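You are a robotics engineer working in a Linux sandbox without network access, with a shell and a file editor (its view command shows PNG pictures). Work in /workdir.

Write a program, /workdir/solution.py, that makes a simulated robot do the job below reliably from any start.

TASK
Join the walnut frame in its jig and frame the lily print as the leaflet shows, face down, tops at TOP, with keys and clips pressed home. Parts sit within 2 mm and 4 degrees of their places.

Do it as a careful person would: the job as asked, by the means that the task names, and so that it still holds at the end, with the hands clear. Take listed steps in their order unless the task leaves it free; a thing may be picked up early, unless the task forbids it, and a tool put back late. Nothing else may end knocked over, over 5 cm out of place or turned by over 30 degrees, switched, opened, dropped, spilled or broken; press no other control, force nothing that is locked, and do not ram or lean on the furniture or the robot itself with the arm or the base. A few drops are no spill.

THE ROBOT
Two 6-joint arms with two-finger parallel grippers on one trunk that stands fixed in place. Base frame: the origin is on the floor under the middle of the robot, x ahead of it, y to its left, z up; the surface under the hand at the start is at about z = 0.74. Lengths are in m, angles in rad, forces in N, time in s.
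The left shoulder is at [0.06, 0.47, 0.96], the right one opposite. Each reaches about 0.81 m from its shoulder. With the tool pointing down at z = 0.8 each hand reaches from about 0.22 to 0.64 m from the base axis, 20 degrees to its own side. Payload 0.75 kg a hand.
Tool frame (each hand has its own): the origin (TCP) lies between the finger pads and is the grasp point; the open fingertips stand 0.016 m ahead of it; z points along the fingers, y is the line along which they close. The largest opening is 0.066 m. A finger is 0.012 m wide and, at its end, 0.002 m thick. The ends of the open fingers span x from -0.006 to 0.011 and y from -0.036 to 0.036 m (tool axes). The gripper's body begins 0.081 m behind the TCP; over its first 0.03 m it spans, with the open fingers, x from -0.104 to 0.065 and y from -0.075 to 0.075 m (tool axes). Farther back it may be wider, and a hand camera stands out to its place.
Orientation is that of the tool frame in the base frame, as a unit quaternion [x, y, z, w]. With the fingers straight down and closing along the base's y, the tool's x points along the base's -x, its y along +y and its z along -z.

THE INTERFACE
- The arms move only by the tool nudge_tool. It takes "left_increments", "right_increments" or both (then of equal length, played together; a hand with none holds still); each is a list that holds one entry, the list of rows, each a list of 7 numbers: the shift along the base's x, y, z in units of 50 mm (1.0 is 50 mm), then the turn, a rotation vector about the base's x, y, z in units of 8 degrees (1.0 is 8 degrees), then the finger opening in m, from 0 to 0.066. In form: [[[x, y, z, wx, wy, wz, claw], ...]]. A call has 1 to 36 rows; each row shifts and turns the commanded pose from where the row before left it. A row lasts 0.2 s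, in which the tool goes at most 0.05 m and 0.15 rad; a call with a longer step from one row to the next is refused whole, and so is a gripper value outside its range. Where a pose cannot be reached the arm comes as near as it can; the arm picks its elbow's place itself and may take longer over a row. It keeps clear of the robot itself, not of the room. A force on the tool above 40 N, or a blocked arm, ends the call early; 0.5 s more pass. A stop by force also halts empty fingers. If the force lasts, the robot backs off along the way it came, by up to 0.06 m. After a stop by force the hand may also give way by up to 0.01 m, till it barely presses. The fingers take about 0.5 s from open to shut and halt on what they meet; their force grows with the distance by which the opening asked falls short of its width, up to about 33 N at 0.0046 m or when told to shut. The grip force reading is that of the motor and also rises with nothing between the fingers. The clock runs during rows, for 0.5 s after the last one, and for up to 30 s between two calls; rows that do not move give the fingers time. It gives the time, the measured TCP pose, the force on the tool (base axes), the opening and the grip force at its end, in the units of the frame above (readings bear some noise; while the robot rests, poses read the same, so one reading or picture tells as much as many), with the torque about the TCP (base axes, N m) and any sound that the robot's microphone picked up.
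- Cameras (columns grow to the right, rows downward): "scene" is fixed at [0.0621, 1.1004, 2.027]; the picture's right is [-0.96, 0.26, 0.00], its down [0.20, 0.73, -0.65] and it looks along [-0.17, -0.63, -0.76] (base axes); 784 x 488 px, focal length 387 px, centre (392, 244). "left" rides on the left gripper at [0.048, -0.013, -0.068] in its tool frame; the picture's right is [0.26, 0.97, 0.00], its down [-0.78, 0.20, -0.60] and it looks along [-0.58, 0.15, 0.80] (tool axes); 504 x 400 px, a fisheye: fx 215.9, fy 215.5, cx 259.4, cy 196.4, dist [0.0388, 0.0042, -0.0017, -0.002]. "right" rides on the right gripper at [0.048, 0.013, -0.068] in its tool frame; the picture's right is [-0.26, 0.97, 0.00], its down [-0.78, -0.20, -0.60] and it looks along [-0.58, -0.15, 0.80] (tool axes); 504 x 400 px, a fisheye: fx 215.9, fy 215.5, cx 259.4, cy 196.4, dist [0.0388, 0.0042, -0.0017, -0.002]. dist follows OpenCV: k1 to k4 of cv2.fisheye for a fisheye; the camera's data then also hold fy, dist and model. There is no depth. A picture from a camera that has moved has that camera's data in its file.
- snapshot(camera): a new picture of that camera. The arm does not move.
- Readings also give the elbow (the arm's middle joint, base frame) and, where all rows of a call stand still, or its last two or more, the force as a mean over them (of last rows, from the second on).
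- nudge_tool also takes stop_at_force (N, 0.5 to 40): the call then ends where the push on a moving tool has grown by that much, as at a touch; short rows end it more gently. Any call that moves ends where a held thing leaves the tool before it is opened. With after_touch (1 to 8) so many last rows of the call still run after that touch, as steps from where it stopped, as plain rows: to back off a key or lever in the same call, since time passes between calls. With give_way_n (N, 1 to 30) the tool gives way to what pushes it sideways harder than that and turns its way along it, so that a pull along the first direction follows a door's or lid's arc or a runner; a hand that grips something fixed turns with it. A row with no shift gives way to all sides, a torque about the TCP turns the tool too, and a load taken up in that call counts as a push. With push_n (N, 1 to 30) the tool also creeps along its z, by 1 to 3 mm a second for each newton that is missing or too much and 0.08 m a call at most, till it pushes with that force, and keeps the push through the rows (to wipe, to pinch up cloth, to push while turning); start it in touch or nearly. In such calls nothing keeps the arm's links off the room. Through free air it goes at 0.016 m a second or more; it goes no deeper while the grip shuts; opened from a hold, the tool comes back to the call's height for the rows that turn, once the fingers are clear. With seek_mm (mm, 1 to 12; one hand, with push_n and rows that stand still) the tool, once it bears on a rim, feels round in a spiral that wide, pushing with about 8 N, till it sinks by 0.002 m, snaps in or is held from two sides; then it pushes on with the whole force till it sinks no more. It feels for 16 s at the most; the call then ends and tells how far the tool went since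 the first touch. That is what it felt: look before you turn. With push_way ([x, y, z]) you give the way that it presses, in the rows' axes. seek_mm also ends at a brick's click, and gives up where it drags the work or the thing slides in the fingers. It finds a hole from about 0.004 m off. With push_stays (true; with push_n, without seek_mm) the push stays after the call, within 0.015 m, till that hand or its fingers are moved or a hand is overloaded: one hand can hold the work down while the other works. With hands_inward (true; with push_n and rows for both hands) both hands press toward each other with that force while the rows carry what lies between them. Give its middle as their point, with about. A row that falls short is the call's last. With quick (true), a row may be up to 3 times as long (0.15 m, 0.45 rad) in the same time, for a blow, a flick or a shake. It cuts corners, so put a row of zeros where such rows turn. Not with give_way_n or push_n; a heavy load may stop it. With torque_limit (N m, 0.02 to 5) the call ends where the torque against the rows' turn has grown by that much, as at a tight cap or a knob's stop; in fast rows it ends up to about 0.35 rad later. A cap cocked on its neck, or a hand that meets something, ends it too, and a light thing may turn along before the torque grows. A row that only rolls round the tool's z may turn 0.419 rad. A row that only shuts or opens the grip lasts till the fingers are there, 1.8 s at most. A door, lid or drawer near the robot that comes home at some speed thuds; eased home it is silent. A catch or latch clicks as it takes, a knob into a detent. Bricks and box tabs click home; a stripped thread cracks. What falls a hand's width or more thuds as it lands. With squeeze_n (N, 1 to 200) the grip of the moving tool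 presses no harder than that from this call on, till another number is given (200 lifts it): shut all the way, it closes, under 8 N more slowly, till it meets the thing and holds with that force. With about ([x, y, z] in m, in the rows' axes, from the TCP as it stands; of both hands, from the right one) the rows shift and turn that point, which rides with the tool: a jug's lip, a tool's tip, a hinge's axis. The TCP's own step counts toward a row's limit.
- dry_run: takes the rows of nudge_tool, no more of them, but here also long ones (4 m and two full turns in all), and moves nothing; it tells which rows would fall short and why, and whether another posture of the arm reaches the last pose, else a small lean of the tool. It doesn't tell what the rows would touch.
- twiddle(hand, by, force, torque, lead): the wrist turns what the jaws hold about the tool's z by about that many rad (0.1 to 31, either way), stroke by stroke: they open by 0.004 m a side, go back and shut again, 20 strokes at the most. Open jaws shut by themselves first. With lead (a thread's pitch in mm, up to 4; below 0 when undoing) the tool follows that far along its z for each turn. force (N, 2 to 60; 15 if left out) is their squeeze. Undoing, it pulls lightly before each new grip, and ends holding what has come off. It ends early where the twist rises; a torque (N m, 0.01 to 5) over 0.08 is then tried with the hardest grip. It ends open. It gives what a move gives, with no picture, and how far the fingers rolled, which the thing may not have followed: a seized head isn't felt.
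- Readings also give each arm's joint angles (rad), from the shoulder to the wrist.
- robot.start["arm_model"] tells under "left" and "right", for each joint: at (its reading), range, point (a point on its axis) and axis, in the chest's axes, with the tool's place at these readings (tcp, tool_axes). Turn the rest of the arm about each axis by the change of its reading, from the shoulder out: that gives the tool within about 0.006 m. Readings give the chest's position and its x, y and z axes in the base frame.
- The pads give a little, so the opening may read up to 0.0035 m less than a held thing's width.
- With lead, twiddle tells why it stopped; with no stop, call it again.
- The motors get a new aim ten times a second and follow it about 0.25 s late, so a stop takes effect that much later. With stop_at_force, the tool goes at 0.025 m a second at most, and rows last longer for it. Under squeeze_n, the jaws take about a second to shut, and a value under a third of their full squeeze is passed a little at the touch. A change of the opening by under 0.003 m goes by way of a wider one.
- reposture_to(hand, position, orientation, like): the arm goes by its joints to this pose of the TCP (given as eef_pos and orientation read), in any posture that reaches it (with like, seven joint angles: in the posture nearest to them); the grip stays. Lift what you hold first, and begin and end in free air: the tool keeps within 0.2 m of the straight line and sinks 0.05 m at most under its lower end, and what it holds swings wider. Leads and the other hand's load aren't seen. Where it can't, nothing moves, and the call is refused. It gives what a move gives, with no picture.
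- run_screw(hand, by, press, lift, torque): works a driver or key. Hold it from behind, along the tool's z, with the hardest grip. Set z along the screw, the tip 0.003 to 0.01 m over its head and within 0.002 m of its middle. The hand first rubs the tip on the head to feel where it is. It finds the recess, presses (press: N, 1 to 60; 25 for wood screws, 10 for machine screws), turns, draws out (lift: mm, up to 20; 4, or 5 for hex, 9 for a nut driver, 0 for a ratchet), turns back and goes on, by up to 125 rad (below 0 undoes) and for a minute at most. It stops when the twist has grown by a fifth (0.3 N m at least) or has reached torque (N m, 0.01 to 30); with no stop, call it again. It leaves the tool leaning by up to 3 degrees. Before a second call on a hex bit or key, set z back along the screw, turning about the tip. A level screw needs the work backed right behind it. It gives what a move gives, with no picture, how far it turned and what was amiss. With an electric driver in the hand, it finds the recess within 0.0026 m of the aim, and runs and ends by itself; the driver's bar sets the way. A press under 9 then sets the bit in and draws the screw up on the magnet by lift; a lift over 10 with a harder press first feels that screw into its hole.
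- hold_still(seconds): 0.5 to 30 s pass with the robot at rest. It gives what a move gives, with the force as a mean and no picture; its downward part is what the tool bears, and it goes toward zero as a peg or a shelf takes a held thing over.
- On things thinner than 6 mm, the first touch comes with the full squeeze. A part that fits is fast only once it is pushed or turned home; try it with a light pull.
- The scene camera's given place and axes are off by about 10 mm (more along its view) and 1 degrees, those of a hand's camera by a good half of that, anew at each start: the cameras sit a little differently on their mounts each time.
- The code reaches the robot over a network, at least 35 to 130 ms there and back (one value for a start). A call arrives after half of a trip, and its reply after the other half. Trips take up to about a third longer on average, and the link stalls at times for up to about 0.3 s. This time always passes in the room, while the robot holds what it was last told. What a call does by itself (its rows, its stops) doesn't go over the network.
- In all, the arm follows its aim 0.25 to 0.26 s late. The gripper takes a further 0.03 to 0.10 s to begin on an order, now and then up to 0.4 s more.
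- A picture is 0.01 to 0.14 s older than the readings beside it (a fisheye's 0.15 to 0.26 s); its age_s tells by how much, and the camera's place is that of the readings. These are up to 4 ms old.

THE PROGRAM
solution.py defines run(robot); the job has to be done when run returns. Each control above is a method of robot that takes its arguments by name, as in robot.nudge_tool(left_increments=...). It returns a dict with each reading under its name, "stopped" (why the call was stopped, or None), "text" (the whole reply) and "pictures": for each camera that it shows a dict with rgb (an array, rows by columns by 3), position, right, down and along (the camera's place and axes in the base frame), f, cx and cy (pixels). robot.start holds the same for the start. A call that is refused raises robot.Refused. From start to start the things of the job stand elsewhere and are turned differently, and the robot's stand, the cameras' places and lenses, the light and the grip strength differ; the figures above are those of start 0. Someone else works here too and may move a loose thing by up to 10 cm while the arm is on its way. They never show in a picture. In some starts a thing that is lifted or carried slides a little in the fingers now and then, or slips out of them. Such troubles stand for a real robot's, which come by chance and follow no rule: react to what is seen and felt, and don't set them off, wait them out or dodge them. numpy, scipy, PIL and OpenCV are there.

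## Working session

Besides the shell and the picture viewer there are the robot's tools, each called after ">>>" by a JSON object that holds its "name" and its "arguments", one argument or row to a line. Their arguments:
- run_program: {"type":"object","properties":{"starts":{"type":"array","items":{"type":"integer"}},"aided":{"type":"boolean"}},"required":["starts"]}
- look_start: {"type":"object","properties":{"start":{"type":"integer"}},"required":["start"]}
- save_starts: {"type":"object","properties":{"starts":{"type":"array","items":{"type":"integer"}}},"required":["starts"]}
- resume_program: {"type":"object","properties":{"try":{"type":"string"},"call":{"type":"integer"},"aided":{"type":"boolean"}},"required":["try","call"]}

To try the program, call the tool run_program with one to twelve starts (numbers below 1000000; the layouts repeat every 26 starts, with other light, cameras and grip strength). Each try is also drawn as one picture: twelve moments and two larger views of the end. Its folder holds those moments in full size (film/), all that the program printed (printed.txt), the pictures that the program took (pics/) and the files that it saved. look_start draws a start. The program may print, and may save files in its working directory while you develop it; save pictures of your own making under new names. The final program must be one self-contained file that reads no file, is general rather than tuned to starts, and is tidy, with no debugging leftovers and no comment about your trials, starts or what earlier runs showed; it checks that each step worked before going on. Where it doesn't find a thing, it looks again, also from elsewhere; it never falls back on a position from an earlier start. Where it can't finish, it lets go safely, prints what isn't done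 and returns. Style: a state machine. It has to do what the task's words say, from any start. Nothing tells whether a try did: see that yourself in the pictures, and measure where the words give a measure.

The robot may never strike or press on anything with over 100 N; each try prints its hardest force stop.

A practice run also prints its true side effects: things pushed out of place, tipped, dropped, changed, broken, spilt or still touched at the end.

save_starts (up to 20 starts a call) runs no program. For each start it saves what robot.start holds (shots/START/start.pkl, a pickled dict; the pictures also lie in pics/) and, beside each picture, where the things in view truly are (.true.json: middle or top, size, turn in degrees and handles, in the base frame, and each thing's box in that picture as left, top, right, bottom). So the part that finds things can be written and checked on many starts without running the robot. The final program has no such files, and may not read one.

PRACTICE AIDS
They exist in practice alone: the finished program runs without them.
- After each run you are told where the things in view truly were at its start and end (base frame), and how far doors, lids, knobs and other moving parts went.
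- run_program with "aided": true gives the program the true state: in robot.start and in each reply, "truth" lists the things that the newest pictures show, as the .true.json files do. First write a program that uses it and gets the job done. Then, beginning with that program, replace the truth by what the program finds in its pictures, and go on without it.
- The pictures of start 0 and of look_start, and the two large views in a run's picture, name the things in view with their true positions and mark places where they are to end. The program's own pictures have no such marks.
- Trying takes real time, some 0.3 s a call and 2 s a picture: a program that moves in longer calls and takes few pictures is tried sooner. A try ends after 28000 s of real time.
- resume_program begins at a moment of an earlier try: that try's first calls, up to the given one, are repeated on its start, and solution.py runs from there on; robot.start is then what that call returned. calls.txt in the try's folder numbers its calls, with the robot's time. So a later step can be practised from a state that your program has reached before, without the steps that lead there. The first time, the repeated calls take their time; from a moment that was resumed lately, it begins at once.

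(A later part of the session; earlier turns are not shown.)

```bash
cd /workdir && sed -n 716,730p runs/037_start40/calls.txt | cut -c1-220; grep -h "touch" runs/03[5-7]_start*/log.txt | wc -l; sed -n 1,290p src/d_arm.py | sed -n 1,215p
```

```text
716 1289.3 s nudge_tool
717 1290.5 s nudge_tool
718 1291.7 s nudge_tool
719 1292.6 s nudge_tool
720 1293.6 s nudge_tool
721 1294.5 s nudge_tool
722 1295.5 s nudge_tool
723 1296.2 s nudge_tool
724 1298.0 s nudge_tool
725 1300.0 s nudge_tool
726 1305.8 s nudge_tool
727 1305.9 s snapshot
728 1310.8 s nudge_tool
729 1310.8 s snapshot
730 1313.6 s nudge_tool
523


# -------------------------------------------------------------------- arms

class Setback(Exception):
    """A step did not work out; it may be tried again."""


class Arm:
    """One arm and its camera. Poses are true ones, joint angles are as the motors read them."""

    GIVE = np.array([14, 2.8, 2.1, 8, 6, 20]) * 1e-3         # rad by which a joint yields to 1 N m
    FRICTION = np.array([2, 6, 3, 2.5, 3, 2.5]) * 1e-3       # rad by which a joint trails its aim
    BINDING = np.array([0, 1.25, 1.5, 0, 0, 0]) * 1e-3       # and so much more per N m
    STICKING = np.array([1.6, 1.1, 1, 0.8, 0.8, 0.8])        # times that lead start a joint from rest
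    ROW_TIME, ROW_SHIFT, ROW_TURN = 0.2, 0.048, 8.3

    def __init__(self, robot, hand):
        self.robot, self.hand = robot, hand
        self.model = Kinematics(hand, robot.start)
        self.side = -self.model.side
        self.offsets, self.flex, self.base = np.zeros(6), np.zeros(6), pose()
        self.cast, self.snaps = np.zeros(3, np.float32), 0
        self.take(robot.start)
        self.opening = WIDE_OPEN
        picture = robot.start["pictures"][hand]
        self.lens = Lens(picture)
        self.mount = inv(self.model.forward(self.joints)) @ pose(picture["position"],
                                                                 tool_axes(picture["along"], picture["down"]))
        self.aim = self.model.forward(self.at_ease(self.joints))

    def take(self, reply):
        self.reply = reply
        self.listen(reply)
        self.width = reply[self.hand + "_grip_width"]
        self.force = np.array(reply.get(self.hand + "_mean force", reply[self.hand + "_contact_force"]))
        # The tool's position reads more finely than the joints do.
        coarse = np.delete(reply[self.hand + "_joint angles"], 2)
        missing = reply[self.hand + "_eef_pos"] - self.model.forward(coarse)[:3, 3]
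        J = self.model.jacobian(coarse)[:3]
        self.joints = coarse + J.T @ np.linalg.solve(J @ J.T + 0.002 * np.eye(3), missing)

    def listen(self, reply):
        self.snaps += any("heard" in line and ("snap" in line or "click" in line) for line in reply["text"].split("\n"))

    @property
    def tool(self):
        return self.tool_at(self.joints)

    def tool_at(self, joints):
        return self.base @ self.model.forward(joints + self.offsets + self.flex * self.model.loads(joints))

    def joints_for(self, T):
        """Joint angles for a tool pose; None where the arm cannot work in it."""
        true = self.model.inverse(inv(self.base) @ T)
        if true is None:
            return None
        q = true - self.offsets
        q = q - self.flex * self.model.loads(q)
        within = (q > self.model.limits[:, 0] + 0.05) & (q < self.model.limits[:, 1] - 0.05)
        return q if within.all() and q[2] > 0.42 and q[4] > 0.3 else None

    def strain(self, T):
        """How awkward a pose is: 0 in the middle of the arm's range, 1 near its end."""
        q = self.joints_for(T)
        if q is None:
            return np.inf
        room = np.minimum(q - self.model.limits[:, 0], self.model.limits[:, 1] - q).min()
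        return max((1.05 - q[2]) / 0.45, (0.8 - q[4]) / 0.35, (0.5 - room) / 0.32, 0) ** 2

    def at_ease(self, joints):
        """The aim at which the joints rest at these angles without straining against friction."""
        return joints - self.GIVE * self.model.loads(joints)

    def friction(self, joints):
        return self.FRICTION + self.BINDING * np.abs(self.model.loads(joints))

    def play(self, aims):
        """Sends the tool's aim through these poses, a row or more for each."""
        rows = []
        for aim in aims:
            distance, degrees = gap(self.aim, aim)
            count = int(max(distance / self.ROW_SHIFT, degrees / self.ROW_TURN)) + 1
            step = difference(aim, self.aim) / count / np.repeat([0.05, np.radians(8)], 3)
            rows += [step.tolist() + [float(self.opening)]] * count
            self.aim = aim
        for first in range(0, len(rows), 36):
            self.take(self.robot.nudge_tool(**{self.hand + "_increments": [rows[first:first + 36]]}))
            if self.reply["stopped"] or "stopped in row" in self.reply["text"] or "out of reach" in self.reply["text"]:
                self.aim = self.model.forward(self.at_ease(self.joints))
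                raise Setback("the %s arm was stopped on its way" % self.hand)

    def relax(self):
        """Takes the strain out of the joints."""
        self.play([self.model.forward(self.at_ease(self.joints))])

    def reset_aim(self):
        """In free air: tells the arm its aim outright, after calls that have moved it by themselves."""
        self.aim = self.model.forward(self.at_ease(self.joints))
        self.take(self.robot.reposture_to(hand=self.hand, position=self.aim[:3, 3].tolist(),
                                          orientation=Rotation.from_matrix(self.aim[:3, :3]).as_quat().tolist(),
                                          like=np.insert(self.joints, 2, 0).tolist()))

    def follow(self, path, speed):
        """Runs along a dense list of joint angles, leading each joint by what its friction takes."""
        path = np.array(path)
        poses = [self.model.forward(q) for q in path]
        steps = np.array([gap(a, b) for a, b in zip(poses, poses[1:])])
        turns = np.maximum(np.radians(steps[:, 1]), 0.7 * np.abs(np.diff(path, axis=0)).max(axis=1))
        clock = np.r_[0, np.cumsum(np.maximum(steps[:, 0] / speed, turns / min(0.65, 6 * speed)) + 1e-9)]
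        count = int(clock[-1] / self.ROW_TIME) + 3
        pace = np.minimum(np.minimum(np.arange(count) + 1, (count - np.arange(count) - 0.5) * 0.8), 2)
        times = np.cumsum(pace) / pace.sum() * clock[-1]
        lead, last, aims = np.zeros(6), path[0], []
        for q in np.array([np.interp(times, clock, joint) for joint in path.T]).T:
            lead, last = np.clip(lead + (q - last) / 0.002, -1, 1), q
            aims.append(self.model.forward(self.at_ease(q) + lead * self.friction(q)))
        self.play(aims + [aims[-1], self.model.forward(self.at_ease(path[-1]))])

    def straight(self, poses):
        """Joint angles along straight lines through the poses; None where the arm cannot follow."""
        path = [self.joints_for(poses[0])]
        for A, B in zip(poses, poses[1:]):
            distance, degrees = gap(A, B)
            count = int(max(distance / 0.01, degrees / 4)) + 1
            path += [self.joints_for(between(A, B, (n + 1) / count)) for n in range(count)]
        path = path[1:] if path[0] is None else path
        if any(q is None for q in path) or np.abs(np.diff(path, axis=0)).max(initial=0) > 0.6:
            return None
        return path

    def line(self, *poses, speed=0.06):
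        path = self.straight([self.tool, *poses])
        if path is None:
            raise Setback("the %s arm cannot reach that far" % self.hand)
        self.follow([self.joints] + path, speed)

    def rise(self, height):
        """Lifts the tool, drawing it toward the shoulder where the reach is short."""
        inward = unit((self.model.shoulder - self.tool[:3, 3]) * (1, 1, 0))
        stops = [shifted(self.tool, height * (Z + slant * inward)) for slant in (0, 0.3, 1)]
        self.line(next((T for T in stops if self.straight([self.tool, T])), stops[0]))

    def lead(self, goal):
        """What has to be added to the aim for the joints to get to the goal despite their friction."""
        return self.STICKING * self.friction(goal) * np.clip((goal - self.joints) / 0.0015, -1, 1)

    def jog(self, T, trim, press=0):
        """Takes a small step to pose T, bearing down with a force on the way; the trim is added to the aim."""
        goal = self.joints_for(T)
        if goal is not None:
            ease = self.at_ease(goal)
            driven = ease + self.lead(goal) - press * self.GIVE * self.model.jacobian(goal)[2]
            self.play([shifted(self.model.forward(q), trim) for q in (driven, driven, ease)])

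    def settle(self, T, across=0.7 * MM, up=1.5 * MM, point=TIP):
        """Works a point of the tool onto its place at pose T, in small corrections."""
        trim = np.zeros(3)
        for attempt in range(7):
            error = apply(T, point) - apply(self.tool, point)
            if max(norm(error[:2]) / across, abs(error[2]) / up) < 1 + 0.1 * attempt:
                break
            trim = np.clip(trim + 0.35 * error * (attempt > 0), -3 * MM, 3 * MM)
            self.jog(T, trim)

    def push(self, T, force, way=-Z, stride=4 * MM):
        """Advances along a way to pose T against a resistance of up to about a force, or till something snaps in."""
        strain, left, snaps = 0, (T - self.tool)[:3, 3] @ way, self.snaps
        for step in range(30):
            before, wished = left, max(left - stride, 0)
            goal = self.joints_for(shifted(T, -wished * way))
            if goal is None or left < stride / 5 or self.snaps > snaps:
                break
            levers = way @ self.model.jacobian(goal)[:3]
            aim = self.model.forward(self.at_ease(goal) + self.lead(goal) + strain * self.GIVE * levers)
            self.play([between(self.aim, aim, 0.7), aim])
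            left = (T - self.tool)[:3, 3] @ way
            strain = np.clip(strain + (left - wished) / (self.GIVE @ levers ** 2), 0, force)
            if step and strain == force and before - left < MM:
                break

    def feel_in(self, T, offsets, depth):
        """Dabs lightly at one offset from pose T after another; tells whether the tool sank to within a depth of T."""
        trim, snaps = np.zeros(3), self.snaps

        def step(offset, up, press):
            height = (self.tool - T)[2, 3]
            aim = shifted(T, (*offset, height + up))
            self.jog(aim, trim, press)
            trim[:2] = np.clip(trim[:2] + 0.25 * (aim - self.tool)[:2, 3], -1.5 * MM, 1.5 * MM)
            return height - (self.tool - T)[2, 3]

        for number, offset in enumerate(offsets):
            if number:
                step(offset, 1.5 * MM, 0)
            stalls = 0
            while stalls < 3:
                stalls += step(offset, -2 * MM, 0.5 + 1.2 * stalls) < 0.7 * MM
                if (self.tool - T)[2, 3] < depth or self.snaps > snaps:
                    return True
        return False

    def drag(self, by):
        """Shifts the tool against a resistance, each step making up for what the last one fell short."""
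        start, count = self.tool[:3, 3], int(norm(by) / 0.02) + 1
        for number in range(1, count + 5):
            step = start + min(number / count, 1) * by - self.tool[:3, 3]
            if number > count and step @ unit(by) < 2 * MM + 0.02 * norm(by):
                break
            self.play([shifted(self.aim, step * n / 4) for n in (1, 2, 3, 4)])

    def set_opening(self, opening):
        self.opening = opening
        self.play([self.aim] * (int(abs(opening - self.width) / 0.03) + 1))
```

```bash
cd /workdir && awk '$1>900 && $1<1000' runs/037_start43/log.txt | cut -c1-200 | head -50; cat sf.py | head -40
```

```text
 909 c503 v117   feel True 20 [-1.6 -1.6 2.7|-0.1 0.2 0.1]
 916 c509 v118   f115 track_jig FRAME 0.68 183 [-1.5 -1.8 0.0|-0.0 -0.0 0.1]
 927 c516 v118 TEXT None heard: snap
 927 c516 v118   touch 1.04
 930 c518 v118 CHECKPOINT 8 518
 938 c521 v119   f116 track_board BOARD 0.4 336 [-1.2 3.4 -1.0|0.0 -0.0 -0.1]
 938 c521 v119 PLAN PANE (551.8 185.7 829.5 y4.1 t90.0) left cost 2.02 w 2/34 lean 20>40 seat 8 0.1s
 941 c524 v120   f117 track_board BOARD 0.39 277 [-1.4 -0.3 -1.0|0.0 -0.0 -1.0]
 947 c527 v120   grip 2.0
 955 c532 v122   f118 track_jig FRAME 0.71 743 [-1.6 0.6 0.1|0.0 -0.0 0.1]
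 959 c535 v123   f119 watch_sheet PANE 0.41 267 [1.3 27.0 1.3|10.7 2.2 1.0]
 959 c535 v123 SETBACK a sheet is not in the fingers as it should be ['watch_sheet', 'stand_sheet', 'lay_sheet']
 964 c541 v125   f120 track_jig FRAME 0.69 746 [0.2 0.4 0.2|0.0 0.0 -0.0]
 967 c544 v126   f121 watch_sheet PANE 0.37 267 [-1.2 -17.5 5.8|-2.6 0.8 -0.3]
 967 c544 v126 SETBACK a sheet is not in the fingers as it should be ['watch_sheet', 'stand_sheet', 'lay_sheet']
 971 c550 v128   f122 track_jig FRAME 0.71 743 [-0.3 -0.5 0.1|0.0 -0.0 0.1]
 974 c553 v129   f123 watch_sheet PANE 0.36 267 [-0.1 -0.1 1.9|-0.3 1.8 -0.7]
 974 c553 v129 SETBACK a sheet is not in the fingers as it should be ['watch_sheet', 'stand_sheet', 'lay_sheet']
 978 c559 v131   f124 track_jig FRAME 0.71 747 [0.2 0.3 0.1|0.0 -0.0 -0.0]
 981 c562 v132   f125 watch_sheet PANE 0.33 267 [-1.3 4.2 0.3|2.6 0.2 -0.5]
 981 c562 v132 SETBACK a sheet is not in the fingers as it should be ['watch_sheet', 'stand_sheet', 'lay_sheet']
 986 c568 v134   f126 track_jig FRAME 0.69 742 [-0.0 0.1 0.1|0.0 0.0 0.0]
 988 c571 v135   f127 watch_sheet PANE 0.37 267 [-0.2 2.9 -0.1|2.4 1.0 -0.2]
 988 c571 v135 SETBACK a sheet is not in the fingers as it should be ['watch_sheet', 'stand_sheet', 'lay_sheet']
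 993 c577 v137   f128 track_jig FRAME 0.71 744 [-0.0 -0.4 0.1|0.0 -0.0 0.0]
 996 c580 v138   f129 watch_sheet PANE 0.35 267 [-2.2 -3.4 4.9|-1.7 -0.3 -0.0]
 996 c580 v138 SETBACK a sheet is not in the fingers as it should be ['watch_sheet', 'stand_sheet', 'lay_sheet']
from off import *
# usage: sf.py run scale cols fit[+fit]... (v12 = bare view; suffix z = zoom)
def fits(run):
    f=open(glob.glob(f'runs/{run}')[0]+'/fits.pkl','rb');L=[]
    while 1:
        try: L.append(pickle.load(f))
        except Exception: return L
if __name__=='__main__':
    run=sys.argv[1];L=load(run);F=fits(run);sc=float(sys.argv[2]);ims=[];size=(int(504*sc),int(400*sc))
    for a in sys.argv[4:]:
        if '_' in a: run=a;L=load(run);F=fits(run);continue
        z=1+a.count('z');a=a.replace('z','')
        if a[0]=='v': v=view(L[int(a[1:])]);ims.append(draw(v,[],sc*z,size,apply(v.tool,TIP),text=a) if z>1 else draw(v,[],sc,text=a)[:size[1],:size[0]]);continue
        fs=[F[int(i)] for i in a.split('+')];v=view(L[fs[0]['views'][-1]]);B=[(globals()[f['shape']] if f['shape'] else SOCKETS[KEY if f['pose'][2,3]<.776 else CLIP],f['pose']) for f in fs]
        ims.append(draw(v,B,sc*z,size if z>1 else None,text=a)[:size[1],:size[0]])
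    grid(ims,int(sys.argv[3]))
```

```bash
cd /workdir && awk '$1>360 && $1<520' runs/037_start59/log.txt | cut -c1-220 | head -60; tail -22 runs/037_start59/log.txt | cut -c1-200
```

```text
 362 c197 v58   f67 track_jig JIG 0.75 251 [-0.6 -0.7 0.0|-0.0 -0.0 0.1]
 375 c207 v59   misfit [-0.6 -0.2 0.2|-0.2 1.2 0.1]
 384 c211 v60   f68 track_jig JIG 0.66 147 [1.6 0.9 -0.0|0.0 0.0 -0.2]
 384 c211 v60   f69 check_rail RAIL 0.81 343 [-0.3 -0.4 0.0|-0.0 -0.0 0.1]
 385 c212 v60 CHECKPOINT 3 212
 392 c216 v62   f70 study RAIL 0.39 244 [2.3 -6.9 20.4|18.6 -75.6 156.5]
 392 c216 v62 SETBACK a part is not where it was ['study', 'fetch', 'pick']
 408 c225 v65 FOUND RAIL [[521, -606, 749]]
 419 c231 v68   f75 study RAIL 0.73 592 [0.3 -0.4 0.5|0.4 -0.0 -0.1]
 419 c231 v68 NOPLAN RAIL (521.8 -606.8 737.3 y10.2 t2.4)
 419 c231 v68 CHECKPOINT n1 231
 419 c231 v68 SETBACK there is no way to take hold of a part ['fetch', 'pick', 'run']
 432 c239 v71   f76 study RAIL 0.73 614 [-0.1 0.2 0.6|0.0 -0.1 0.0]
 432 c239 v71 NOPLAN RAIL (521.7 -606.5 737.9 y10.2 t2.3)
 432 c239 v71 CHECKPOINT n2 239
 432 c239 v71 SETBACK there is no way to take hold of a part ['fetch', 'pick', 'run']
 437 c243 v72 FOUND RAIL [[521, -606, 749]]
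 446 c249 v75   f81 study RAIL 0.75 591 [0.8 0.7 0.7|2.0 0.2 0.1]
 446 c249 v75 NOPLAN RAIL (522.3 -606.7 738.1 y10.1 t2.2)
 446 c249 v75 CHECKPOINT n3 249
 453 c251 v75 TEXT stopped in row 23 (right hand): the force on the tool passed its limit at 40 N (the readings are from after the stop); the commanded pose is now the measured one stopped in row 23 (right hand): the for
 453 c251 v75 SETBACK the right arm was stopped on its way ['play', '_pl', 'follow']
 470 c260 v78   f82 study RAIL 0.7 595 [-1.0 -0.1 -0.8|-0.1 -0.4 0.3]
 470 c260 v78 NOPLAN RAIL (521.3 -606.8 737.3 y10.4 t2.4)
 470 c260 v78 CHECKPOINT n4 260
 470 c260 v78 SETBACK there is no way to take hold of a part ['fetch', 'pick', 'run']
 482 c268 v81   f83 study RAIL 0.67 608 [0.4 0.2 0.1|0.3 0.1 -0.1]
 482 c268 v81 NOPLAN RAIL (521.7 -606.6 737.4 y10.3 t2.1)
 482 c268 v81 CHECKPOINT n5 268
 482 c268 v81 SETBACK there is no way to take hold of a part ['fetch', 'pick', 'run']
 487 c272 v82 FOUND RAIL [[521, -606, 749]]
 492 c276 v84   f88 study RAIL 0.74 394 [0.5 0.3 0.6|0.8 0.2 -0.2]
 492 c276 v84 NOPLAN RAIL (521.9 -607.0 737.7 y10.0 t3.0)
 492 c276 v84 CHECKPOINT n6 276
 495 c278 v84 TEXT stopped in row 7 (right hand): the force on the tool passed its limit at 40 N (the readings are from after the stop); the commanded pose is now the measured one stopped in row 7 (right hand): the force
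 495 c278 v84 SETBACK the right arm was stopped on its way ['play', '_pl', 'follow']
 507 c287 v87   f89 study RAIL 0.71 593 [-0.5 -0.2 -0.5|0.5 -0.5 0.4]
 507 c287 v87 NOPLAN RAIL (521.4 -607.2 737.2 y10.4 t2.6)
 507 c287 v87 CHECKPOINT n7 287
 507 c287 v87 SETBACK there is no way to take hold of a part ['fetch', 'pick', 'run']
 518 c295 v90   f90 study RAIL 0.72 607 [0.9 0.3 0.3|0.2 0.4 -0.2]
 518 c295 v90 NOPLAN RAIL (522.3 -606.9 737.5 y10.2 t2.3)
 518 c295 v90 CHECKPOINT n8 295
 518 c295 v90 SETBACK there is no way to take hold of a part ['fetch', 'pick', 'run']
 673 c390 v118 TEXT stopped in row 6 (right hand): the force on the tool passed its limit at 40 N (the readings are from after the stop); the commanded pose is now the measured one stopped in row 6 (r
 673 c390 v118 SETBACK the right arm was stopped on its way ['play', '_pl', 'follow']
 688 c399 v121   f110 study RAIL 0.72 591 [0.9 -0.9 0.4|0.3 -0.1 -0.1]
 688 c399 v121 NOPLAN RAIL (522.8 -607.5 737.8 y10.1 t2.1)
 688 c399 v121 CHECKPOINT n16 399
 688 c399 v121 SETBACK there is no way to take hold of a part ['fetch', 'pick', 'run']
 700 c407 v124   f111 study RAIL 0.7 607 [-1.0 0.6 -0.2|-0.4 0.3 0.2]
 700 c407 v124 NOPLAN RAIL (521.8 -606.9 737.5 y10.3 t2.5)
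 700 c407 v124 CHECKPOINT n17 407
 700 c407 v124 SETBACK there is no way to take hold of a part ['fetch', 'pick', 'run']
 711 c415 v127 FOUND RAIL [[523, -606, 750]]
 722 c421 v130   f116 study RAIL 0.68 607 [-1.5 0.2 -0.5|-0.4 0.7 -0.7]
 722 c421 v130 NOPLAN RAIL (521.9 -606.6 737.7 y10.2 t2.2)
 722 c421 v130 CHECKPOINT n18 421
 733 c426 v130   touch 21.13
 740 c431 v130 SETBACK there is no way to take hold of a part ['fetch', 'pick', 'run']
 749 c437 v132   f117 study RAIL 0.61 282 [-12.1 -3.6 21.1|13.5 -73.4 163.7]
 749 c437 v132 PLAN RAIL (513.7 -595.7 758.9 y-169.9 t51.2) right cost 102.85 w 24/40 lean 39>0 seat (556.5 -388.4 766.7 y45.7 t89.8) 3.2s
 763 c440 v133   f118 <lambda> RAIL 0.57 107 [1.9 7.9 -1.5|-0.3 -0.1 -0.4]
 763 c440 v133 SETBACK a part has been moved ['grip', 'fetch', 'pick']
 767 c442 v134   f119 track_jig JIG 0.61 215 [-0.2 -0.9 -0.0|0.0 0.0 -0.0]
 795 c463 v134 END 3
```

```bash
cd /workdir && python3 sf.py 037_start43 1.0 3 117 v122 119 v123 121 v126 && cp v/a.png v/b.png && python3 sf.py 037_start59 1.0 3 75 v66 v67 v63 117 v131
```

```text
(no output)
```

View /workdir/v/b.png

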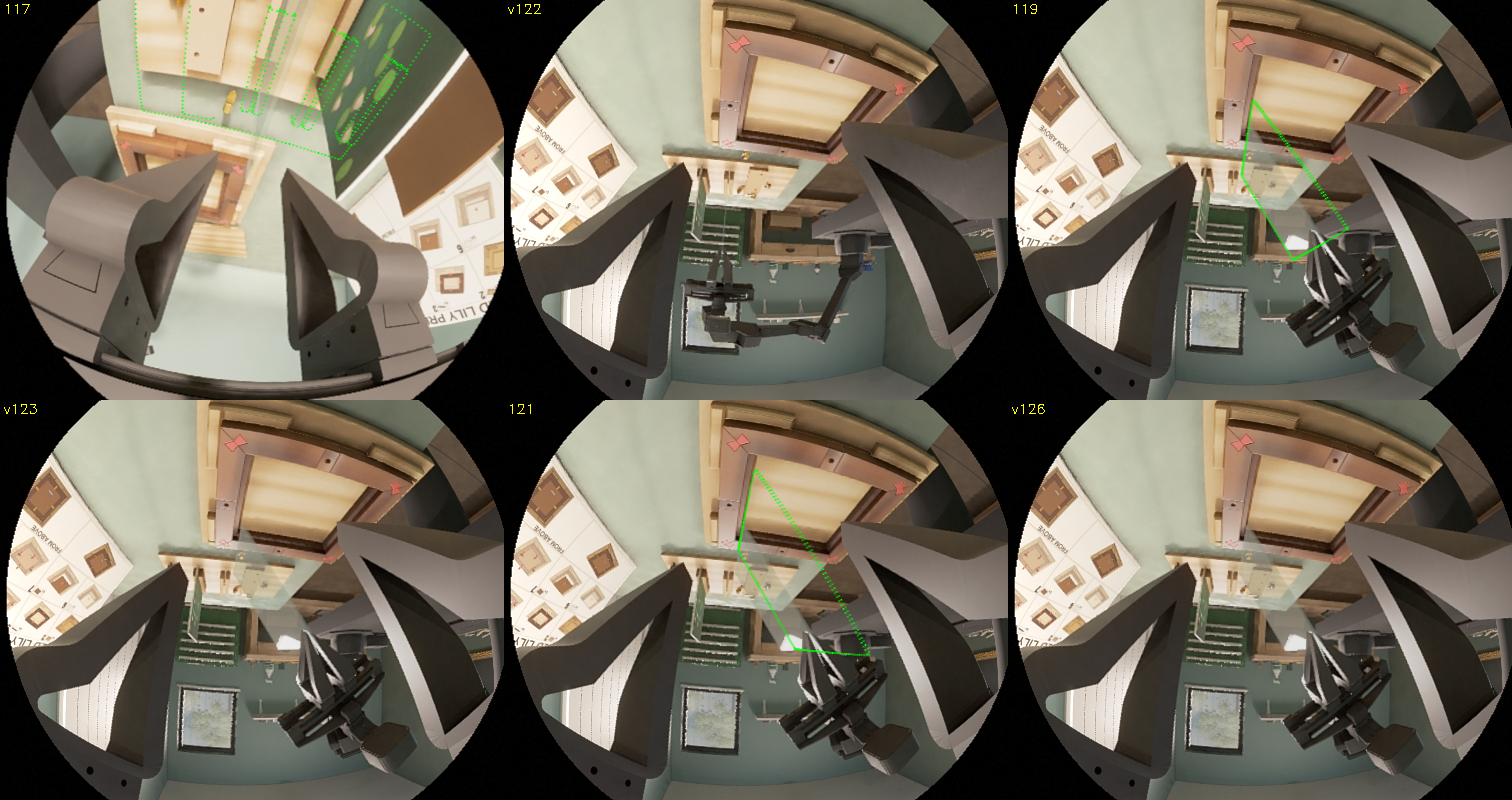

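View /workdir/v/a.png

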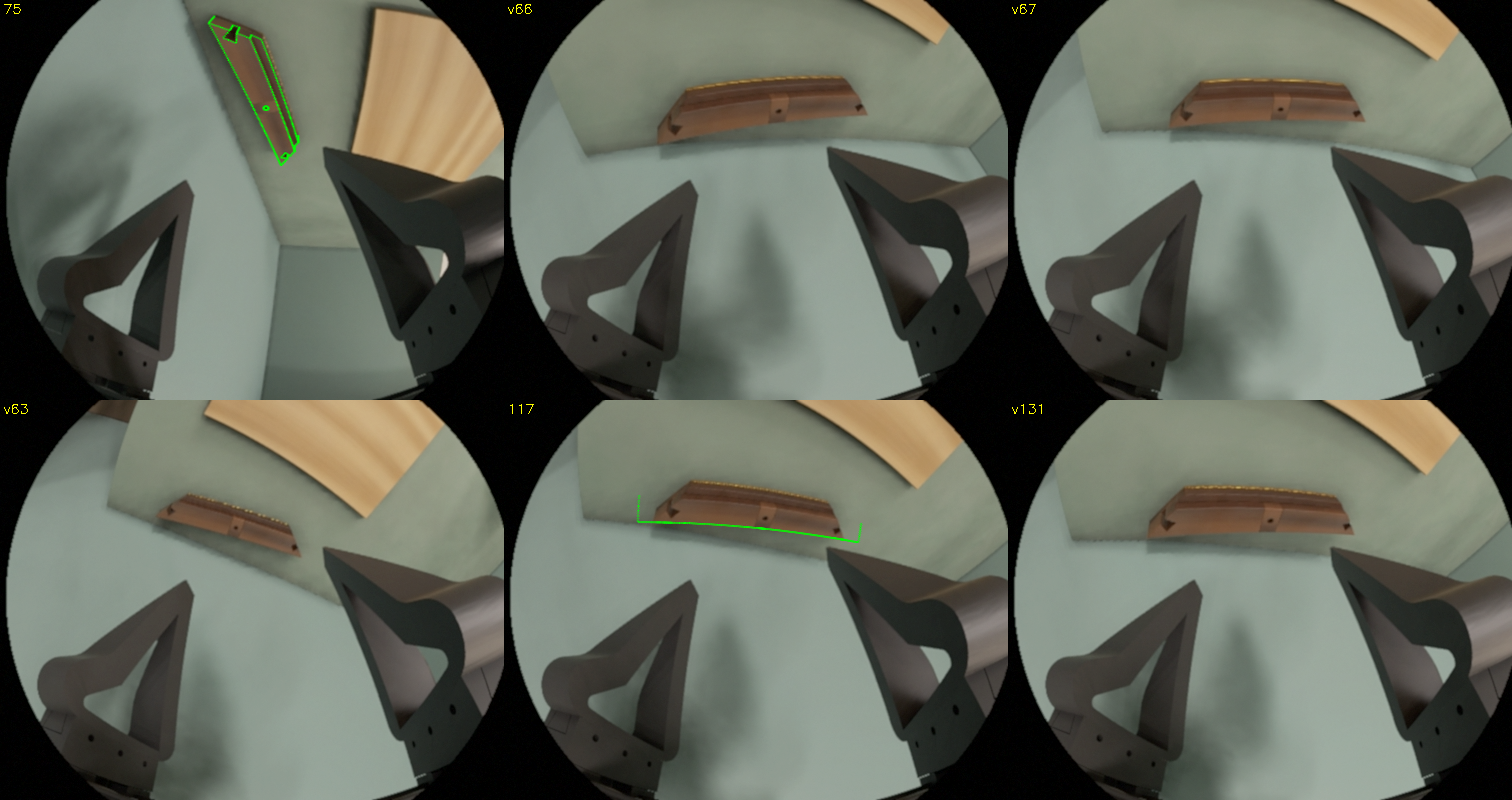

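```bash
cd /workdir && grep -n "BOARD" runs/037_start43/log.txt | cut -c1-160 | head -20; for r in runs/03[4-7]_start*; do echo -n "$r: "; grep " BOARD " $r/log.txt | awk '{printf "%s ",$7}'; echo; done | cut -c1-170; cat src/f_find.py
```

```text
69: 496 c282 v76   f81 track_board BOARD 0.25 436 [8.2 5.9 -3.2|0.1 -0.2 -1.1]
102: 674 c379 v93   f97 track_board BOARD 0.29 582 [-1.2 8.0 -0.6|0.1 -0.1 -1.0]
124: 818 c451 v110   f107 track_board BOARD 0.29 444 [13.2 6.3 -2.0|0.0 0.0 -1.1]
142: 938 c521 v119   f116 track_board BOARD 0.4 336 [-1.2 3.4 -1.0|0.0 -0.0 -0.1]
144: 941 c524 v120   f117 track_board BOARD 0.39 277 [-1.4 -0.3 -1.0|0.0 -0.0 -1.0]
207:1117 c719 v181   f158 track_board BOARD 0.35 294 [0.7 -1.1 -1.6|-0.0 -0.0 0.1]
211:1121 c723 v182   f159 track_board BOARD 0.38 328 [0.2 0.8 -1.4|-0.0 -0.0 0.4]
213:1124 c726 v183   f160 track_board BOARD 0.33 258 [-0.5 0.1 0.3|-0.0 -0.1 -0.6]
274:1299 c914 v242   f200 track_board BOARD 0.36 416 [0.5 0.2 -1.3|-0.0 -0.0 0.4]
276:1330 c930 v243   f201 track_board BOARD 0.32 420 [0.0 -2.2 -0.7|0.0 0.1 -0.8]
280:1333 c934 v244   f202 track_board BOARD 0.33 449 [0.6 -0.4 -1.0|-0.0 0.1 -0.5]
284:1338 c938 v245   f203 track_board BOARD 0.37 396 [-1.0 1.5 -1.0|-0.0 0.1 -1.0]
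288:1343 c942 v246   f204 track_board BOARD 0.33 413 [0.7 -0.8 -0.4|0.0 0.0 1.1]
292:1348 c946 v247   f205 track_board BOARD 0.33 433 [-0.9 2.1 -0.9|-0.0 -0.0 -1.6]
296:1352 c950 v248   f206 track_board BOARD 0.45 404 [0.6 2.2 -0.7|-0.0 0.1 0.2]
300:1357 c954 v249   f207 track_board BOARD 0.34 397 [1.0 3.1 -1.5|0.0 -0.0 -0.1]
304:1362 c958 v250   f208 track_board BOARD 0.39 393 [-0.9 -6.8 -0.7|-0.0 0.1 0.6]
308:1366 c962 v251   f209 track_board BOARD 0.4 402 [0.0 0.7 -0.9|-0.0 0.0 -0.5]
312:1371 c966 v252   f210 track_board BOARD 0.37 447 [-0.1 1.2 -1.1|-0.1 -0.0 0.1]
316:1375 c970 v253   f211 track_board BOARD 0.4 409 [0.4 -1.3 -0.5|-0.0 0.1 0.3]
runs/034_start19: 
runs/035_start27: 
runs/035_start28: 0.72 0.71 0.65 0.69 0.69 0.68 0.52 0.64 0.62 0.64 0.63 0.59 0.62 0.6 
runs/035_start32: 0.69 0.63 0.67 0.68 0.72 0.6 
runs/035_start33: 0.64 0.64 0.62 0.65 0.64 0.65 0.53 0.62 0.62 0.54 0.54 0.55 0.51 0.51 0.54 0.56 0.51 
runs/035_start37: 0.64 0.67 0.62 0.64 0.51 0.61 0.58 0.61 0.6 0.59 0.58 
runs/035_start42: 0.66 0.69 0.71 0.65 0.59 0.64 0.52 0.61 0.61 0.62 0.59 0.58 0.57 
runs/035_start44: 0.6 0.7 0.52 0.69 0.52 0.66 0.56 0.58 0.5 0.58 0.56 0.58 
runs/035_start45: 0.6 0.68 0.68 0.67 0.59 0.69 0.55 0.65 0.66 0.69 0.59 0.6 0.6 0.55 0.6 
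runs/035_start46: 0.66 0.55 0.65 0.69 0.56 0.62 0.56 0.57 0.62 0.58 0.54 0.53 0.52 
runs/035_start47: 0.68 0.68 0.76 0.69 0.67 0.68 0.54 0.66 0.57 0.59 0.58 0.54 0.6 
runs/035_start49: 0.72 0.74 0.7 0.69 0.7 0.68 0.66 0.66 0.71 0.64 0.52 0.57 0.62 
runs/035_start50: 0.7 0.69 0.7 0.68 0.69 0.66 0.69 0.53 0.66 0.64 0.53 0.58 0.62 0.6 
runs/036_start26: 0.66 0.62 0.52 0.65 0.76 0.65 0.76 0.68 0.72 0.69 0.71 0.64 0.69 0.65 
runs/036_start27: 0.64 0.7 0.57 0.77 0.7 0.74 0.63 0.74 0.75 0.69 0.67 0.67 0.69 0.61 
runs/036_start29: 0.66 0.7 0.79 0.69 0.8 0.73 0.77 0.74 0.65 0.71 0.61 
runs/036_start31: 0.62 0.8 0.7 0.79 0.73 0.76 0.78 0.74 0.71 0.7 0.7 
runs/036_start38: 
runs/036_start39: 0.7 0.62 0.69 0.78 0.67 0.77 0.68 0.76 0.73 0.69 0.69 0.71 
runs/036_start40: 0.66 0.74 0.62 0.76 0.7 0.74 0.74 0.67 0.69 0.67 0.69 0.67 
runs/036_start43: 0.45 0.42 0.45 0.41 0.46 0.39 0.5 0.5 0.4 0.51 0.4 0.42 0.35 0.5 0.69 0.77 0.71 0.76 0.78 0.72 0.61 0.68 0.65 
runs/036_start48: 0.68 0.68 0.64 0.74 0.66 0.74 0.67 0.73 0.75 0.67 0.7 0.7 0.67 
runs/036_start51: 0.77 0.75 0.81 0.73 0.78 0.72 0.78 0.74 0.76 0.72 0.72 0.7 0.72 0.69 0.71 0.72 0.69 0.7 0.67 0.71 0.72 0.69 0.32 
runs/036_start58: 0.73 0.72 0.67 0.63 0.8 0.68 0.78 0.71 0.77 0.76 0.8 0.74 0.72 0.73 0.67 0.72 
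runs/036_start59: 0.62 0.69 0.67 0.77 0.69 0.78 0.7 0.77 0.76 0.7 0.69 0.68 0.66 0.68 0.7 0.68 
runs/037_start1014: 
runs/037_start1015: 
runs/037_start1020: 
runs/037_start1026: 
runs/037_start1034: 
runs/037_start1038: 
runs/037_start31: 0.62 0.73 0.8 0.68 0.78 0.73 0.77 0.78 0.72 0.7 0.72 0.67 0.71 0.67 
runs/037_start40: 0.69 0.75 0.62 0.76 0.67 0.75 0.75 0.78 0.69 0.68 
runs/037_start43: 0.25 0.29 0.29 0.4 0.39 0.35 0.38 0.33 0.36 0.32 0.33 0.37 0.33 0.33 0.45 0.34 0.39 0.4 0.37 0.4 0.35 0.34 0.42 0.32 0.35 0.38 0.36 0.41 0.31 0.31 0.28 
runs/037_start51: 0.74 0.78 0.8 0.72 0.79 0.74 0.78 0.73 0.77 0.7 0.71 
runs/037_start58: 0.68 0.71 0.68 0.61 0.79 0.66 0.78 0.7 0.77 0.78 0.68 0.69 0.73 0.71 0.64 0.69 0.69 0.66 0.65 0.69 
runs/037_start59: 


# ---------------------------------------------------------- finding things

def rings(*radii):
    """Level shifts to all sides, by these radii in mm."""
    return [(x, y, 0, 0, 0, 0) for radius in radii for x, y in arc(0, 0, radius * MM, range(0, 360, 60 if radius < 8 else 45))]


def refit(shape, guess, views, freedom, hiders=(), good=0.5, nudges=rings(5, 10), **options):
    """A fit that is begun anew from beside the guess for as long as it is not good."""
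    best = None
    for by in np.vstack([np.zeros(6), nudges]):
        fit = Fit(shape, nudged(guess, by), views, freedom, (7, 5, 4, 3, 2, 1.5, 1.5), hiders, shape.tint, **options)
        best = fit if best is None or fit.score > best.score + 0.02 else best
        if best.score > good:
            break
    return best


def patches(view, tint, level, least=25):
    """The patches of a tint that cover some mm2 at a height, as (place, mask)."""
    mask = (view.tint(tint) * view.clear > 0.5).astype(np.uint8)
    cores = cv2.morphologyEx(mask, cv2.MORPH_OPEN, np.ones((3, 3), np.uint8))
    count, labels = cv2.connectedComponents(grown(cores, 2).astype(np.uint8))
    found = []
    for label in range(1, count):
        patch = (labels == label) & (mask > 0)
        place = view.on_level(view.lens.grid[patch].mean(axis=0), level)
        area = patch.sum() * (norm(place - view.camera[:3, 3]) / view.lens.focal[0] / MM) ** 2
        if least < area < 2000:
            found.append((place, patch))
    return found


def crossing(eyes, rays, guess):
    """The point nearest to some rays; the guess settles what they leave open."""
    across = [np.eye(3) - np.outer(ray, ray) for ray in rays] + [0.003 * np.eye(3)]
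    return np.linalg.solve(sum(across), sum(A @ point for A, point in zip(across, [*eyes, guess])))


def all_turns(directions=160, rolls=24):
    heights = (np.arange(directions) + 0.5) / directions * 2 - 1
    return Rotation.from_euler("ZYZ", [(2.39996 * n, np.arccos(height), (roll + n * 0.38) * 2 * np.pi / rolls)
                                       for n, height in enumerate(heights) for roll in range(rolls)]).as_matrix()


TURNS = all_turns()


def likeness(shape, turns, view, patch, middle, cell=1.5 * MM, size=32):
    """How well the shape's silhouette, in each of some orientations, matches a patch."""
    sight = tool_axes(middle - view.camera[:3, 3], view.camera[:3, 1])[:, :2]
    centre = view.camera[:3, 3] + view.rays(view.lens.grid[patch].mean(axis=0)) * norm(middle - view.camera[:3, 3])
    steps = (np.arange(size) + 0.5 - size / 2) * cell
    grid = np.stack(np.meshgrid(steps, steps, indexing="ij"), axis=-1).reshape(-1, 2)
    seen = sample(patch.astype(np.float32), view.pixels(centre + grid @ sight.T))
    spots = shape.surface.astype(np.float32) @ (turns.transpose(0, 2, 1) @ sight / cell).astype(np.float32)
    spots -= spots.mean(axis=1, keepdims=True)
    for _ in range(2):
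        cells = np.clip(spots + size / 2, 0, size - 1).astype(np.int16)
        drawn = np.zeros((len(turns), size * size), np.float32)
        np.put_along_axis(drawn, cells[..., 0] * size + cells[..., 1], 1, axis=1)
        area = drawn.sum(axis=1)
        spots -= (drawn @ grid / cell / area[:, None])[:, None].astype(np.float32)
    shared = drawn @ seen
    return shared / (area + seen.sum() - shared)


def despite_glare(find, shape, views, point, good):
    """What a search for a shiny part at a point finds; unless that is good, it is tried again with the part's glare."""
    fit = find()
    if shape is RAIL or (fit and fit.score > good):
        return fit
    for view in views:
        view.allow_glare(shape.tint, point)
    return max(filter(None, (fit, find())), key=lambda fit: fit.score, default=None)


def find_small_part(shape, views, near):
    """The fit of a key or clip that lies in any orientation near a point; None if there is none."""
    fit = despite_glare(lambda: match_patches(shape, views, near), shape, views, near, 0.62)
    return fit if fit and fit.score > 0.35 else None


def match_patches(shape, views, near):
    """The best fit of a small part to the patches of its tint near a point."""
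    sights = []
    for view in views:
        off = [(angle(place - view.camera[:3, 3], near - view.camera[:3, 3]), patch)
               for place, patch in patches(view, shape.tint, near[2])]
        degrees, patch = min(off, key=lambda pair: pair[0], default=(90, None))
        if np.radians(degrees) * norm(near - view.camera[:3, 3]) < 0.02:
            sights.append((view, patch))
    if len(sights) < min(2, len(views)):
        return None
    views = [view for view, _ in sights]
    middle = crossing([view.camera[:3, 3] for view in views],
                      [view.rays(view.lens.grid[patch].mean(axis=0)) for view, patch in sights], near)
    merits = np.concatenate([sum(likeness(shape, turns, view, patch, middle) for view, patch in sights)
                             for turns in np.array_split(TURNS, 16)])
    fits = []
    for _ in range(12):
        R = TURNS[merits.argmax()]
        merits[np.einsum("nij,ij->n", TURNS, R) > 1 + 2 * np.cos(np.radians(30))] = 0
        fit = Fit(shape, pose(middle - R @ shape.surface.mean(axis=0), R), views, spread(4, 4, 15, 15),
                  (4, 4, 3, 2, 2, 1.5, 1.5), tint=shape.tint)
        fit.likeness = np.mean([likeness(shape, fit.pose[None, :3, :3], view, patch, middle) for view, patch in sights])
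        fits.append(fit)
    return max(fits, key=lambda fit: fit.score + fit.likeness)


def fit_rail(guess, views, solids, rounds):
    """The fit of a rail that lies on any of its sides, on the bench or on some solid things.

    The search widens, for some rounds, as long as the fit is not good."""
    def fitted(T, spin, roll, along):
        face_down = tool_axes(T[:3, 0], np.cross(Z, T[:3, 0])) @ turn(Y, -90)
        T = pose(apply(T, RAIL.middle + along * MM * X), face_down @ turn(Z, spin) @ turn(X, roll)) @ pose(-RAIL.middle)
        T = shifted(T, Z * max(-room_under(Body(RAIL, T), solids, MM), 0))
        fit = Fit(RAIL_ENDS, T, views, spread(10, 10, 10, 5), (8, 6, 4, 3, 2, 1.5), tint=RAIL.tint, slack=MM)
        astray = abs(room_under(Body(RAIL, fit.pose), solids, 0.02) - 2 * MM) - 6 * MM
        fit.score += 0.05 * (fit.pose[2, 2] > 0.98) - 25 * max(astray, 0)
        return fit

    def best_of(*fits):
        return max(fits, key=lambda fit: fit.score)

    chance = np.random.default_rng(0)
    best = best_of(*starmap(fitted, product([guess], (0, 180), (0, -20, 20), (0, -12, 12))))
    for _ in range(rounds):
        if best.score > (0.64 if best.pose[2, 2] > 0.98 else 0.72):
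            break
        for spin, roll, along in product((0, 180), range(0, 360, 30), (0, -20, 20)):
            near = nudged(guess if chance.random() < 0.3 else best.pose, chance.normal(0, spread(5, 7, 1, 2)))
            best = best_of(best, fitted(near, spin, roll, along))
        best = best_of(best, *starmap(fitted, product([best.pose], (0, 180), range(0, 360, 30), [0])))
    best.pose = Fit(RAIL, best.pose, views, spread(10, 10, 10, 5), (2, 1.5, 1.5), tint=RAIL.tint, slack=MM).pose
    return best


def find_rails(views, middle, taken, solids, count):
    """Up to so many rails that lie around a point, on the bench or on the solids, apart from where the taken bodies are."""
    def pattern(x, y):
        out = np.maximum(np.abs(x) - 0.095, np.abs(y) - 0.017)
        inside, around = out <= 0, np.abs(out - 0.009) < 0.005
        return inside / inside.sum() - 0.6 * around / around.sum()

    def new(point):
        return all(RAIL.distance(apply(inv(other.pose), [point]), 0.02) > 8 * MM for other in rails + taken if other.shape is RAIL)

    rails = []
    for rounds, height in ((0, 0.024), (1, 0.03), (2, 0.055)):
        chart = Chart([*middle[:2], TABLE + height], 0.42, 0.004)
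        walnut = np.maximum(chart.lay(views, RAIL.tint), 0) * ~chart.under(taken + rails, 0.012)
        found = chart.search(walnut, pattern, 0.115, np.arange(-90, 90, 3), count + 3 - len(rails) - rounds, (0.12, 0.028))
        fits = [fit_rail(T @ pose(-RAIL.middle), views, solids + rails, rounds) for merit, T in found if merit > 0.15]
        for fit in sorted(fits, key=lambda fit: -fit.score * fit.support):
            if fit.score > 0.51 and new(apply(fit.pose, RAIL.middle)):
                rails.append(Body(RAIL, fit.pose))
                if len(rails) == count:
                    return rails
    return rails


def find_jig(view, middle):
    """The jig's fit in one view; the camera's colour cast is taken from it."""
    chart = Chart([*middle[:2], TABLE + 0.016], 0.5, 0.007)
    around = chart.points[25:-25, 25:-25].reshape(-1, 3)
    view.set_cast(np.median(sample(view.logs, view.pixels(around[view.sees(around)])), axis=0) + (0.125, 0, 0))
    fits = []
    for _, T in chart.search(chart.lay([view], "wood"), rim_pattern(0.27, 0.27, 0.03, 0.02), 0.23,
                             np.arange(-45, 45, 5), 3, 0.08):
        T = shifted(T, -0.016 * Z)
        view.set_cast(view.colour(JIG, T))
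        fits.append(refit(JIG, align_slab(view, JIG, T), [view], spread(20, 20, 5, 5), good=0.62,
                          nudges=rings(7, 14, 22)))
    fit = max(fits, key=lambda fit: fit.score * min(fit.count / 300, 1) - 0.4 * norm(fit.pose[:3, 3] - middle))
    view.set_cast(view.colour(JIG, fit.pose))
    return fit


def top_side(views, jig):
    """The jig's pose turned so that its -x side is the one with the red word TOP."""
    label = np.array(list(product(np.arange(-130, -112), np.arange(-25, 26), [17.4]))) * MM

    def redness(T):
        points = apply(T, label)
        logs = np.vstack([sample(view.logs, view.pixels(points[view.sees(points, [(JIG, T)])])) for view in views])
        return np.percentile(logs @ (1, -1.7, 0.7), 80)

    return max((jig @ flat(0, 0, 0, degrees) for degrees in (0, 90, 180, 270)), key=redness)


def bench_edge(views, jig):
    """The x at which the bench ends: that of the sharpest straight line between the jig and the robot."""
    xs, ys = jig[0, 3] + np.arange(-0.32, -0.16, 0.002), jig[1, 3] + np.arange(-0.2, 0.15, 0.004)
    points, sharpness = np.stack(np.meshgrid(xs, ys, [TABLE], indexing="ij"), axis=-1)[:, :, 0], 0
    for view in views:
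        logs, seen = (sample(image, view.pixels(points)) for image in (view.logs, view.clear))
        change = np.linalg.norm(logs[4:] - logs[:-4], axis=2) * (seen[4:] * seen[:-4] > 0.99)
        sharpness += ramp(change, 0.1, 0.4).sum(axis=1)
    return xs[sharpness.argmax() + 2]


def find_board(shape, views, middle, taken, hiders=()):
    """The fit of a pale board around a point; hiders are given in the board's frame."""
    chart = Chart([*middle[:2], TABLE + 0.011], 0.42, 0.007)
    wood = np.where(chart.under(taken), -0.5, chart.lay(views, "wood"))
    found = chart.search(wood, rim_pattern(*(shape.high - shape.low)[:2], 0.03, 0.02), 0.23, np.arange(-45, 45, 5), 2, 0.03)
    return max((refit(shape, T, views, spread(20, 5, 2, 5), [(other, T @ at) for other, at in hiders])
                for T in (shifted(T, -0.011 * Z) for _, T in found)), key=lambda fit: fit.score)


def find_spots(shape, views, allowed):
    """Rough places of the keys or clips that the views show, the surest first."""
    level = TABLE + 0.02
    sights = [(view, place) for view in views for place, _ in patches(view, shape.tint, level, 50) if allowed(place)]
    eyes = np.array([view.camera[:3, 3] for view, _ in sights]).reshape(-1, 3)
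    rays = unit(np.array([place for _, place in sights]).reshape(-1, 3) - eyes)
    unused, spots = np.ones(len(sights), bool), []
    points = np.array([eye + ray * (TABLE + height - eye[2]) / ray[2]
                       for eye, ray in zip(eyes, rays) for height in np.arange(0.005, 0.055, 0.005)])
    while unused.any():
        misses = np.linalg.norm(np.cross(points[:, None] - eyes, rays), axis=2)
        votes = np.maximum(1 - (misses / 0.012) ** 2, 0) * unused
        best = votes.sum(axis=1).argmax()
        agreeing = votes[best] > 0
        if agreeing.sum() >= 2:
            spots.append(crossing(eyes[agreeing], rays[agreeing], points[best]))
        unused &= ~agreeing
    return spots
```

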